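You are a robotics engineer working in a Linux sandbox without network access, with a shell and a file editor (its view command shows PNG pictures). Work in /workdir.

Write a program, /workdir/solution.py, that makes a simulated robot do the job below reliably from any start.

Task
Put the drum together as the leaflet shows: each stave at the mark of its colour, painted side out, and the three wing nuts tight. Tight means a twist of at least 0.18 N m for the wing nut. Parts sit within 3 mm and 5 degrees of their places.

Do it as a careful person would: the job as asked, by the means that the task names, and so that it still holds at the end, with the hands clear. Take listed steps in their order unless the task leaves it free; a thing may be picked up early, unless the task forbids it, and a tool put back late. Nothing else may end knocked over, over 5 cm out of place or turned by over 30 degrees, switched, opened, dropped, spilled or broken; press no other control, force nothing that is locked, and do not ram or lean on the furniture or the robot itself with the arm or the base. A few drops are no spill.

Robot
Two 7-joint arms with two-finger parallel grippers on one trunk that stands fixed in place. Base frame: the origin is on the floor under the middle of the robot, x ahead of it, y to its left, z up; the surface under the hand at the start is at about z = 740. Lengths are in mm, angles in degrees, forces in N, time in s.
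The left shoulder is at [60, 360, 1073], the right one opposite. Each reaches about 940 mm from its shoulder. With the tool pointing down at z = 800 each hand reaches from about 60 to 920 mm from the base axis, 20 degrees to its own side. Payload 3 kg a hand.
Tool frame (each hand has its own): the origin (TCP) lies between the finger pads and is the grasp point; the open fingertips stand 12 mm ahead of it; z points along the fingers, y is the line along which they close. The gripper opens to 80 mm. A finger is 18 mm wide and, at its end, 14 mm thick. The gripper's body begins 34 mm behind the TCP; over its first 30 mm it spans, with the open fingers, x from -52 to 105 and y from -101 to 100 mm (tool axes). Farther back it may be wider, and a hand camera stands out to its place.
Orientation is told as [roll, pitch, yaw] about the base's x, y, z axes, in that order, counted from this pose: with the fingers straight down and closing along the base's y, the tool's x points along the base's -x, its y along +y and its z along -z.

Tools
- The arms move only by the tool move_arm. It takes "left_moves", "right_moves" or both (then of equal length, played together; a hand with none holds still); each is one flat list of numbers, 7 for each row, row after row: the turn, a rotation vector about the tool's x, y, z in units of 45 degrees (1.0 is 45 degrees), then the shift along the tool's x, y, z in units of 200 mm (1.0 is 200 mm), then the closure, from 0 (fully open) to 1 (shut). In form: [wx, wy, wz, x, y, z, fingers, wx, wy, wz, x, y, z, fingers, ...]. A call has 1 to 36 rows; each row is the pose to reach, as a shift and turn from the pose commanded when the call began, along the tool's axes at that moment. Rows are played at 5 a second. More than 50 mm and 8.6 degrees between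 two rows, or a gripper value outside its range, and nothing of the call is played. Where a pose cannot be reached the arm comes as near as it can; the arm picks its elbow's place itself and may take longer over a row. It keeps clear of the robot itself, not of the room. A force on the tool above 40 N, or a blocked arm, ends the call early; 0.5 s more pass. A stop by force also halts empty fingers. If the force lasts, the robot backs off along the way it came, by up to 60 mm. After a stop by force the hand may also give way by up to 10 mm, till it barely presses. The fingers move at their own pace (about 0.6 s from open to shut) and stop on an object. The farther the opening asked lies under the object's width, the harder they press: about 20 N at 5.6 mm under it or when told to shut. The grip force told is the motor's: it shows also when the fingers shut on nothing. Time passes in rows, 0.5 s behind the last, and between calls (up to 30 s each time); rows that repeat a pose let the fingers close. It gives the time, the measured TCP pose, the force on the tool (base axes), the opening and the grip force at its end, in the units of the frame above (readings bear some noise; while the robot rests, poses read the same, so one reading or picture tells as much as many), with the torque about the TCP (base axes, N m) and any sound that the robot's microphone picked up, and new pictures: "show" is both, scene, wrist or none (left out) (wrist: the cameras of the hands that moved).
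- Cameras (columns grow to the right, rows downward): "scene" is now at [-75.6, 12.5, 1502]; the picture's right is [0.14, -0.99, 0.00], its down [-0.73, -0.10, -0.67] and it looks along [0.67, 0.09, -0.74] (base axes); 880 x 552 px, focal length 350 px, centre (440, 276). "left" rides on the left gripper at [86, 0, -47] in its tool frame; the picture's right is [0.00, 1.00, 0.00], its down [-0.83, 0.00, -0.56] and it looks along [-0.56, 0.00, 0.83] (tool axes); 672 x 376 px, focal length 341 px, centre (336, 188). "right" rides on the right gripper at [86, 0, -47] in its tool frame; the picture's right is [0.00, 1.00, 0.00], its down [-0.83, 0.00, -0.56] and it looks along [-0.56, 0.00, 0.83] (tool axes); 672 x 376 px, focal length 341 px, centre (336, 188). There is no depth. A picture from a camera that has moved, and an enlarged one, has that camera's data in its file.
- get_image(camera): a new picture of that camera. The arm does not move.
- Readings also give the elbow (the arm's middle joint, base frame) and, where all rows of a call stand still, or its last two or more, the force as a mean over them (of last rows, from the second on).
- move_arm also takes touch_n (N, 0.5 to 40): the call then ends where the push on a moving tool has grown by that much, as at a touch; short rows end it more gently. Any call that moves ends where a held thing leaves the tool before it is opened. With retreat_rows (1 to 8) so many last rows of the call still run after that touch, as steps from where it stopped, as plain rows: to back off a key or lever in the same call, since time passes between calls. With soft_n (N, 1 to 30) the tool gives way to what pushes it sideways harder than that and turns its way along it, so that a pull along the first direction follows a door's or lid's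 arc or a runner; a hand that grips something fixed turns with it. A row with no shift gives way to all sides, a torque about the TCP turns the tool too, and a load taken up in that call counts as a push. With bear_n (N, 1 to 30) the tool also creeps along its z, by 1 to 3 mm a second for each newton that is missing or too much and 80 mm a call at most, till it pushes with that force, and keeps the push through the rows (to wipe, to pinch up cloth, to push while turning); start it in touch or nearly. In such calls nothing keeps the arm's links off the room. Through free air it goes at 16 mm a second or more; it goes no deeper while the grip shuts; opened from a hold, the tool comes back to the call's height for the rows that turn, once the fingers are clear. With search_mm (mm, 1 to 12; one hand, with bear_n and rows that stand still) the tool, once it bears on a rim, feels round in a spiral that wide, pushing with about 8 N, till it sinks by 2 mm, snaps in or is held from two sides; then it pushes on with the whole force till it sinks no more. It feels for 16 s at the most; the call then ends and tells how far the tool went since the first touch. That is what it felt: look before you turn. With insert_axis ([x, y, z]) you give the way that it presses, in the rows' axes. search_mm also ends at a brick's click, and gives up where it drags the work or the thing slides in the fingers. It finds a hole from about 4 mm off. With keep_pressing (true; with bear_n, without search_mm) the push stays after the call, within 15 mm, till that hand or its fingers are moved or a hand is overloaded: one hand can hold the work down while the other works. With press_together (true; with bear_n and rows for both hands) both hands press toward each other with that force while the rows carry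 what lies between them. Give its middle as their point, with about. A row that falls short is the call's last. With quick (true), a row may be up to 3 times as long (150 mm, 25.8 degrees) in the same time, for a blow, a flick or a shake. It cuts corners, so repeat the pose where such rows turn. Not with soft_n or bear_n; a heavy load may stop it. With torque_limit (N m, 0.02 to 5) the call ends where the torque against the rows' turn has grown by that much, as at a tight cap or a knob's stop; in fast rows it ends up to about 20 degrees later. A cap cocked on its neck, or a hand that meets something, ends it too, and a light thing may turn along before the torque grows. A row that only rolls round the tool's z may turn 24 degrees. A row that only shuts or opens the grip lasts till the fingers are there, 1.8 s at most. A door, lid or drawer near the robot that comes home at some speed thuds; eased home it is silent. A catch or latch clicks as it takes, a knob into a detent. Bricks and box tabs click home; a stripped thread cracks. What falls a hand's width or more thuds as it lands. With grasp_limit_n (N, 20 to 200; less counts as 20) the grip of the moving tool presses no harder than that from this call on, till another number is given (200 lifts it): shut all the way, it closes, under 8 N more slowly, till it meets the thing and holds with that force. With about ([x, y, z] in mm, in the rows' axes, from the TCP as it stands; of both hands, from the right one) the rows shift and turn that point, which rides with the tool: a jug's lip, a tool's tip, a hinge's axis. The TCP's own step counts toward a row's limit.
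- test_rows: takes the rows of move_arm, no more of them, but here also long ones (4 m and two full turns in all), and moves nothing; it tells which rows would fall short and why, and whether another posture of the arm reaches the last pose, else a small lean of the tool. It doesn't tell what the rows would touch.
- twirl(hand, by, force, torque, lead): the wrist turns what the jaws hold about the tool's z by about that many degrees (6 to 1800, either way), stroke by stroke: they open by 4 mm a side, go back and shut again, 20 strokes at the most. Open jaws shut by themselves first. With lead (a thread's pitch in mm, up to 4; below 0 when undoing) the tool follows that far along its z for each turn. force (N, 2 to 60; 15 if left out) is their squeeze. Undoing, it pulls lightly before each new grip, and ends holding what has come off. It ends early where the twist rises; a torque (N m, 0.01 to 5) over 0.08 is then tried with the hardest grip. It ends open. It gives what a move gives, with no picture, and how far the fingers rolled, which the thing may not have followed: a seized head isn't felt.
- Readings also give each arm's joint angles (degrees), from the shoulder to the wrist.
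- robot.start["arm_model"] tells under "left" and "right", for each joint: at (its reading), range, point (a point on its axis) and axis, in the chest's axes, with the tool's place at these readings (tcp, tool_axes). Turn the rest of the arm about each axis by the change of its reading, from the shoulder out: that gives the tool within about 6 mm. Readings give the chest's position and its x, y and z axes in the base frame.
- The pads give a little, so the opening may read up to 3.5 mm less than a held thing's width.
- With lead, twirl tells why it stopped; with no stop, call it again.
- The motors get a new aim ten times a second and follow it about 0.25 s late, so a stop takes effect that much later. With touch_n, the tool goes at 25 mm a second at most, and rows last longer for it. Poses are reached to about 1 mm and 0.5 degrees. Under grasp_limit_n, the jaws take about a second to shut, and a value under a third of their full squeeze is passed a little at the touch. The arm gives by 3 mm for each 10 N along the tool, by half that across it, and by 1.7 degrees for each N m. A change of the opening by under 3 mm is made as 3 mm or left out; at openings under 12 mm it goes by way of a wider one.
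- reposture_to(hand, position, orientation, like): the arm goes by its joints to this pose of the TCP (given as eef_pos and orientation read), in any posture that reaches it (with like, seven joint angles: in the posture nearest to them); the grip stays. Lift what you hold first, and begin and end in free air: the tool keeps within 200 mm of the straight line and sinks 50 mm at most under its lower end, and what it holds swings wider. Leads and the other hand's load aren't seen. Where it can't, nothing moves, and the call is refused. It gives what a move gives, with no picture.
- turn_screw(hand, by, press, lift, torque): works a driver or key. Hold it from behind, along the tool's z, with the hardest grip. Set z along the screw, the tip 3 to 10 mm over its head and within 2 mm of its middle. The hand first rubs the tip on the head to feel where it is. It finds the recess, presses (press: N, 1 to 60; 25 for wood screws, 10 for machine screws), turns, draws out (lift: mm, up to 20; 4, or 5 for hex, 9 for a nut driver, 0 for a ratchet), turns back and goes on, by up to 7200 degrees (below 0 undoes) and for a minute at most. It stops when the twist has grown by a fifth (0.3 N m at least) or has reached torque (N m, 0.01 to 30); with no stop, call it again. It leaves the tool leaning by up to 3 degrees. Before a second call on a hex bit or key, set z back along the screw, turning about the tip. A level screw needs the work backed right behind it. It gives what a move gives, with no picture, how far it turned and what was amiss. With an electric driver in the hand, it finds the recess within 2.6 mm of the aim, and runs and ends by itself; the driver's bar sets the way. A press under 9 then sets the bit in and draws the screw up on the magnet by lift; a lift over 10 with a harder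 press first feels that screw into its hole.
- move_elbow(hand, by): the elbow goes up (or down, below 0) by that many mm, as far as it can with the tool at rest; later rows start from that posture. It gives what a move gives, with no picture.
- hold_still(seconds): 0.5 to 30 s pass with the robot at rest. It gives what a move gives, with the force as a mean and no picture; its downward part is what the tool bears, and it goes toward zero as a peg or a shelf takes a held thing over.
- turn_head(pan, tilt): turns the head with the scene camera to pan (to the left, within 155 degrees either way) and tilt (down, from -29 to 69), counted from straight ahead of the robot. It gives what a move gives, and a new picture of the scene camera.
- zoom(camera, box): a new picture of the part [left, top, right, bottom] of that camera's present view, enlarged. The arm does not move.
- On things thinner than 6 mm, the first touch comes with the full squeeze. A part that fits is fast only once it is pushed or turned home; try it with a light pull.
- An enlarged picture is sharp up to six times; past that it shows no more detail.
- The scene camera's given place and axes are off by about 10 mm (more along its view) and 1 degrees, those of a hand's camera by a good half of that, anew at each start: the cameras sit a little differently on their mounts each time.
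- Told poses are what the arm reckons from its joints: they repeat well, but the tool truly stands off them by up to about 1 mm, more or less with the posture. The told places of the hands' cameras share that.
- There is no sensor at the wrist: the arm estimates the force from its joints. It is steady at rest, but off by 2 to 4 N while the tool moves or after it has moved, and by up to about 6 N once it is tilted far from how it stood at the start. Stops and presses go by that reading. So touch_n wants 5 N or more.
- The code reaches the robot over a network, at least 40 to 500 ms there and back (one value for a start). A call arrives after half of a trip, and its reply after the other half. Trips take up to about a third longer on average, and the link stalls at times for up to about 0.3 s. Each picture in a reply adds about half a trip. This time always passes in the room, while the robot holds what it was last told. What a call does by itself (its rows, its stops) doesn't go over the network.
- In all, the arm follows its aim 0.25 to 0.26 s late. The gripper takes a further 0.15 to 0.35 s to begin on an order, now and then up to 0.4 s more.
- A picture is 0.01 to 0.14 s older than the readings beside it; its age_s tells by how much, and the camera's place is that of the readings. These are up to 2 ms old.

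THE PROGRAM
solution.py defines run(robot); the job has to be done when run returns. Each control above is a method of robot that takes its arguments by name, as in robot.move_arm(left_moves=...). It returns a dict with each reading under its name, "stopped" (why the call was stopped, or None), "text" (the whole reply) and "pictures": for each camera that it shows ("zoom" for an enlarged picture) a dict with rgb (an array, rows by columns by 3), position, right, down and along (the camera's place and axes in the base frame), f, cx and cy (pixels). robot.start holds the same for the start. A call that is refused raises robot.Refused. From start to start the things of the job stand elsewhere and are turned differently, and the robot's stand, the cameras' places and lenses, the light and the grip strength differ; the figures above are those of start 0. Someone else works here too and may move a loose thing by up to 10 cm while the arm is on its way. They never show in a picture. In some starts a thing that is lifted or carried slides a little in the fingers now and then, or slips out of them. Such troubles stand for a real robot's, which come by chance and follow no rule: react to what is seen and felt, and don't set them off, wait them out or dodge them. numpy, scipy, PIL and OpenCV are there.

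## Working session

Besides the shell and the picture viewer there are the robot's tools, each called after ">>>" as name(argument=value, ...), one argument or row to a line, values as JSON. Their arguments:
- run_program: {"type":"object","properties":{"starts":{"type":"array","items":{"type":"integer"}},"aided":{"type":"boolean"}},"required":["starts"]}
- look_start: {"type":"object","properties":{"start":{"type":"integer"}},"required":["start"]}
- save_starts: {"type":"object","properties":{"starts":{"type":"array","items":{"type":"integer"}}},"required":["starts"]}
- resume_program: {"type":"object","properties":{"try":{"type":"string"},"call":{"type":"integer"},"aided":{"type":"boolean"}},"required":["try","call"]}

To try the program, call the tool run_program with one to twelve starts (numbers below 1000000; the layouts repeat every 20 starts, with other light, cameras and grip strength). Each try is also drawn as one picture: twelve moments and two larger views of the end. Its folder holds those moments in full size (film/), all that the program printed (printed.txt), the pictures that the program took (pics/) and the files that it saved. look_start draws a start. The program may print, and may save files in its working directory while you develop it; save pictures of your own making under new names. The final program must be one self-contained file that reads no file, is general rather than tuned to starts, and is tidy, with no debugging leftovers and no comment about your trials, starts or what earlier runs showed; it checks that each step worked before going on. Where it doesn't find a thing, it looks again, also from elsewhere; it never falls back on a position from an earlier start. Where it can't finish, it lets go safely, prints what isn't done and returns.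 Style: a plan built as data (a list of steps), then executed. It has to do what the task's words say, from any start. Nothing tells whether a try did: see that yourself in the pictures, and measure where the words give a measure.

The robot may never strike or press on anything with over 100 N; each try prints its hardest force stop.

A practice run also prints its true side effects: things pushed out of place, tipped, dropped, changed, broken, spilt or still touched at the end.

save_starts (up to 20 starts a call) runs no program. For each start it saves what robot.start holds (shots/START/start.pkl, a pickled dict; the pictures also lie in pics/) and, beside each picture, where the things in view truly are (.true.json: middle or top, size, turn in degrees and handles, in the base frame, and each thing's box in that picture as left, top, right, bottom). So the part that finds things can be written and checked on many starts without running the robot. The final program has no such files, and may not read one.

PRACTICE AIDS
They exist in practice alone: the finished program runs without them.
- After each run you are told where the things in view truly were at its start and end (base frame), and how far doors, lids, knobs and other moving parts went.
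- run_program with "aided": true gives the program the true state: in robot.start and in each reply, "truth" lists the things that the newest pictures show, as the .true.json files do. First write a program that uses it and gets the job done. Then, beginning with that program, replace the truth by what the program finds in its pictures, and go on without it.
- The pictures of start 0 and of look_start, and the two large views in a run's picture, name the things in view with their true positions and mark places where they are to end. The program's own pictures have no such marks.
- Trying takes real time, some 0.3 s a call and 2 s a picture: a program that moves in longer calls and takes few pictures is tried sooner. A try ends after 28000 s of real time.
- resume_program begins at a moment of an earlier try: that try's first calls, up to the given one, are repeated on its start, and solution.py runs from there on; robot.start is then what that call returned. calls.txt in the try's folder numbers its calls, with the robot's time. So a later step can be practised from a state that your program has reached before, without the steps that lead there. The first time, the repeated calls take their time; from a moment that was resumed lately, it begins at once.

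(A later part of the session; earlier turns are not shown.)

View /workdir/v/h186.png

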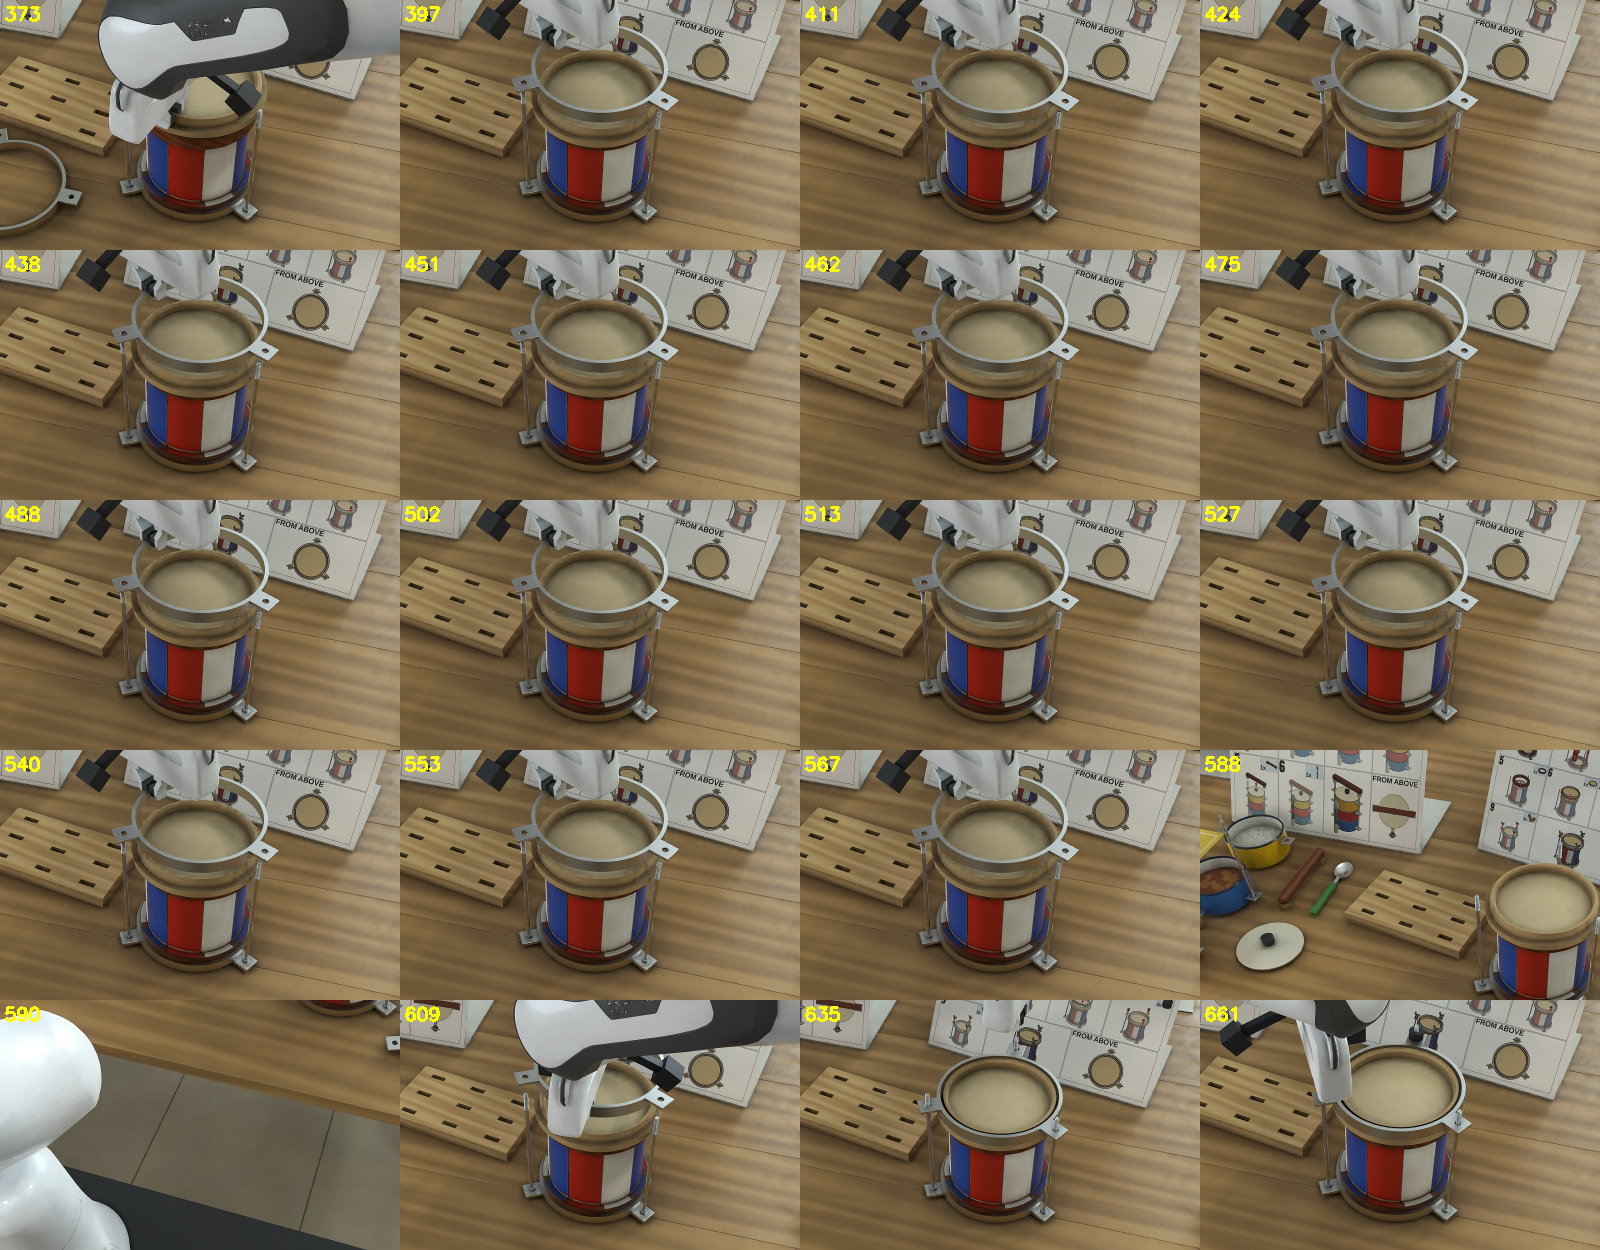

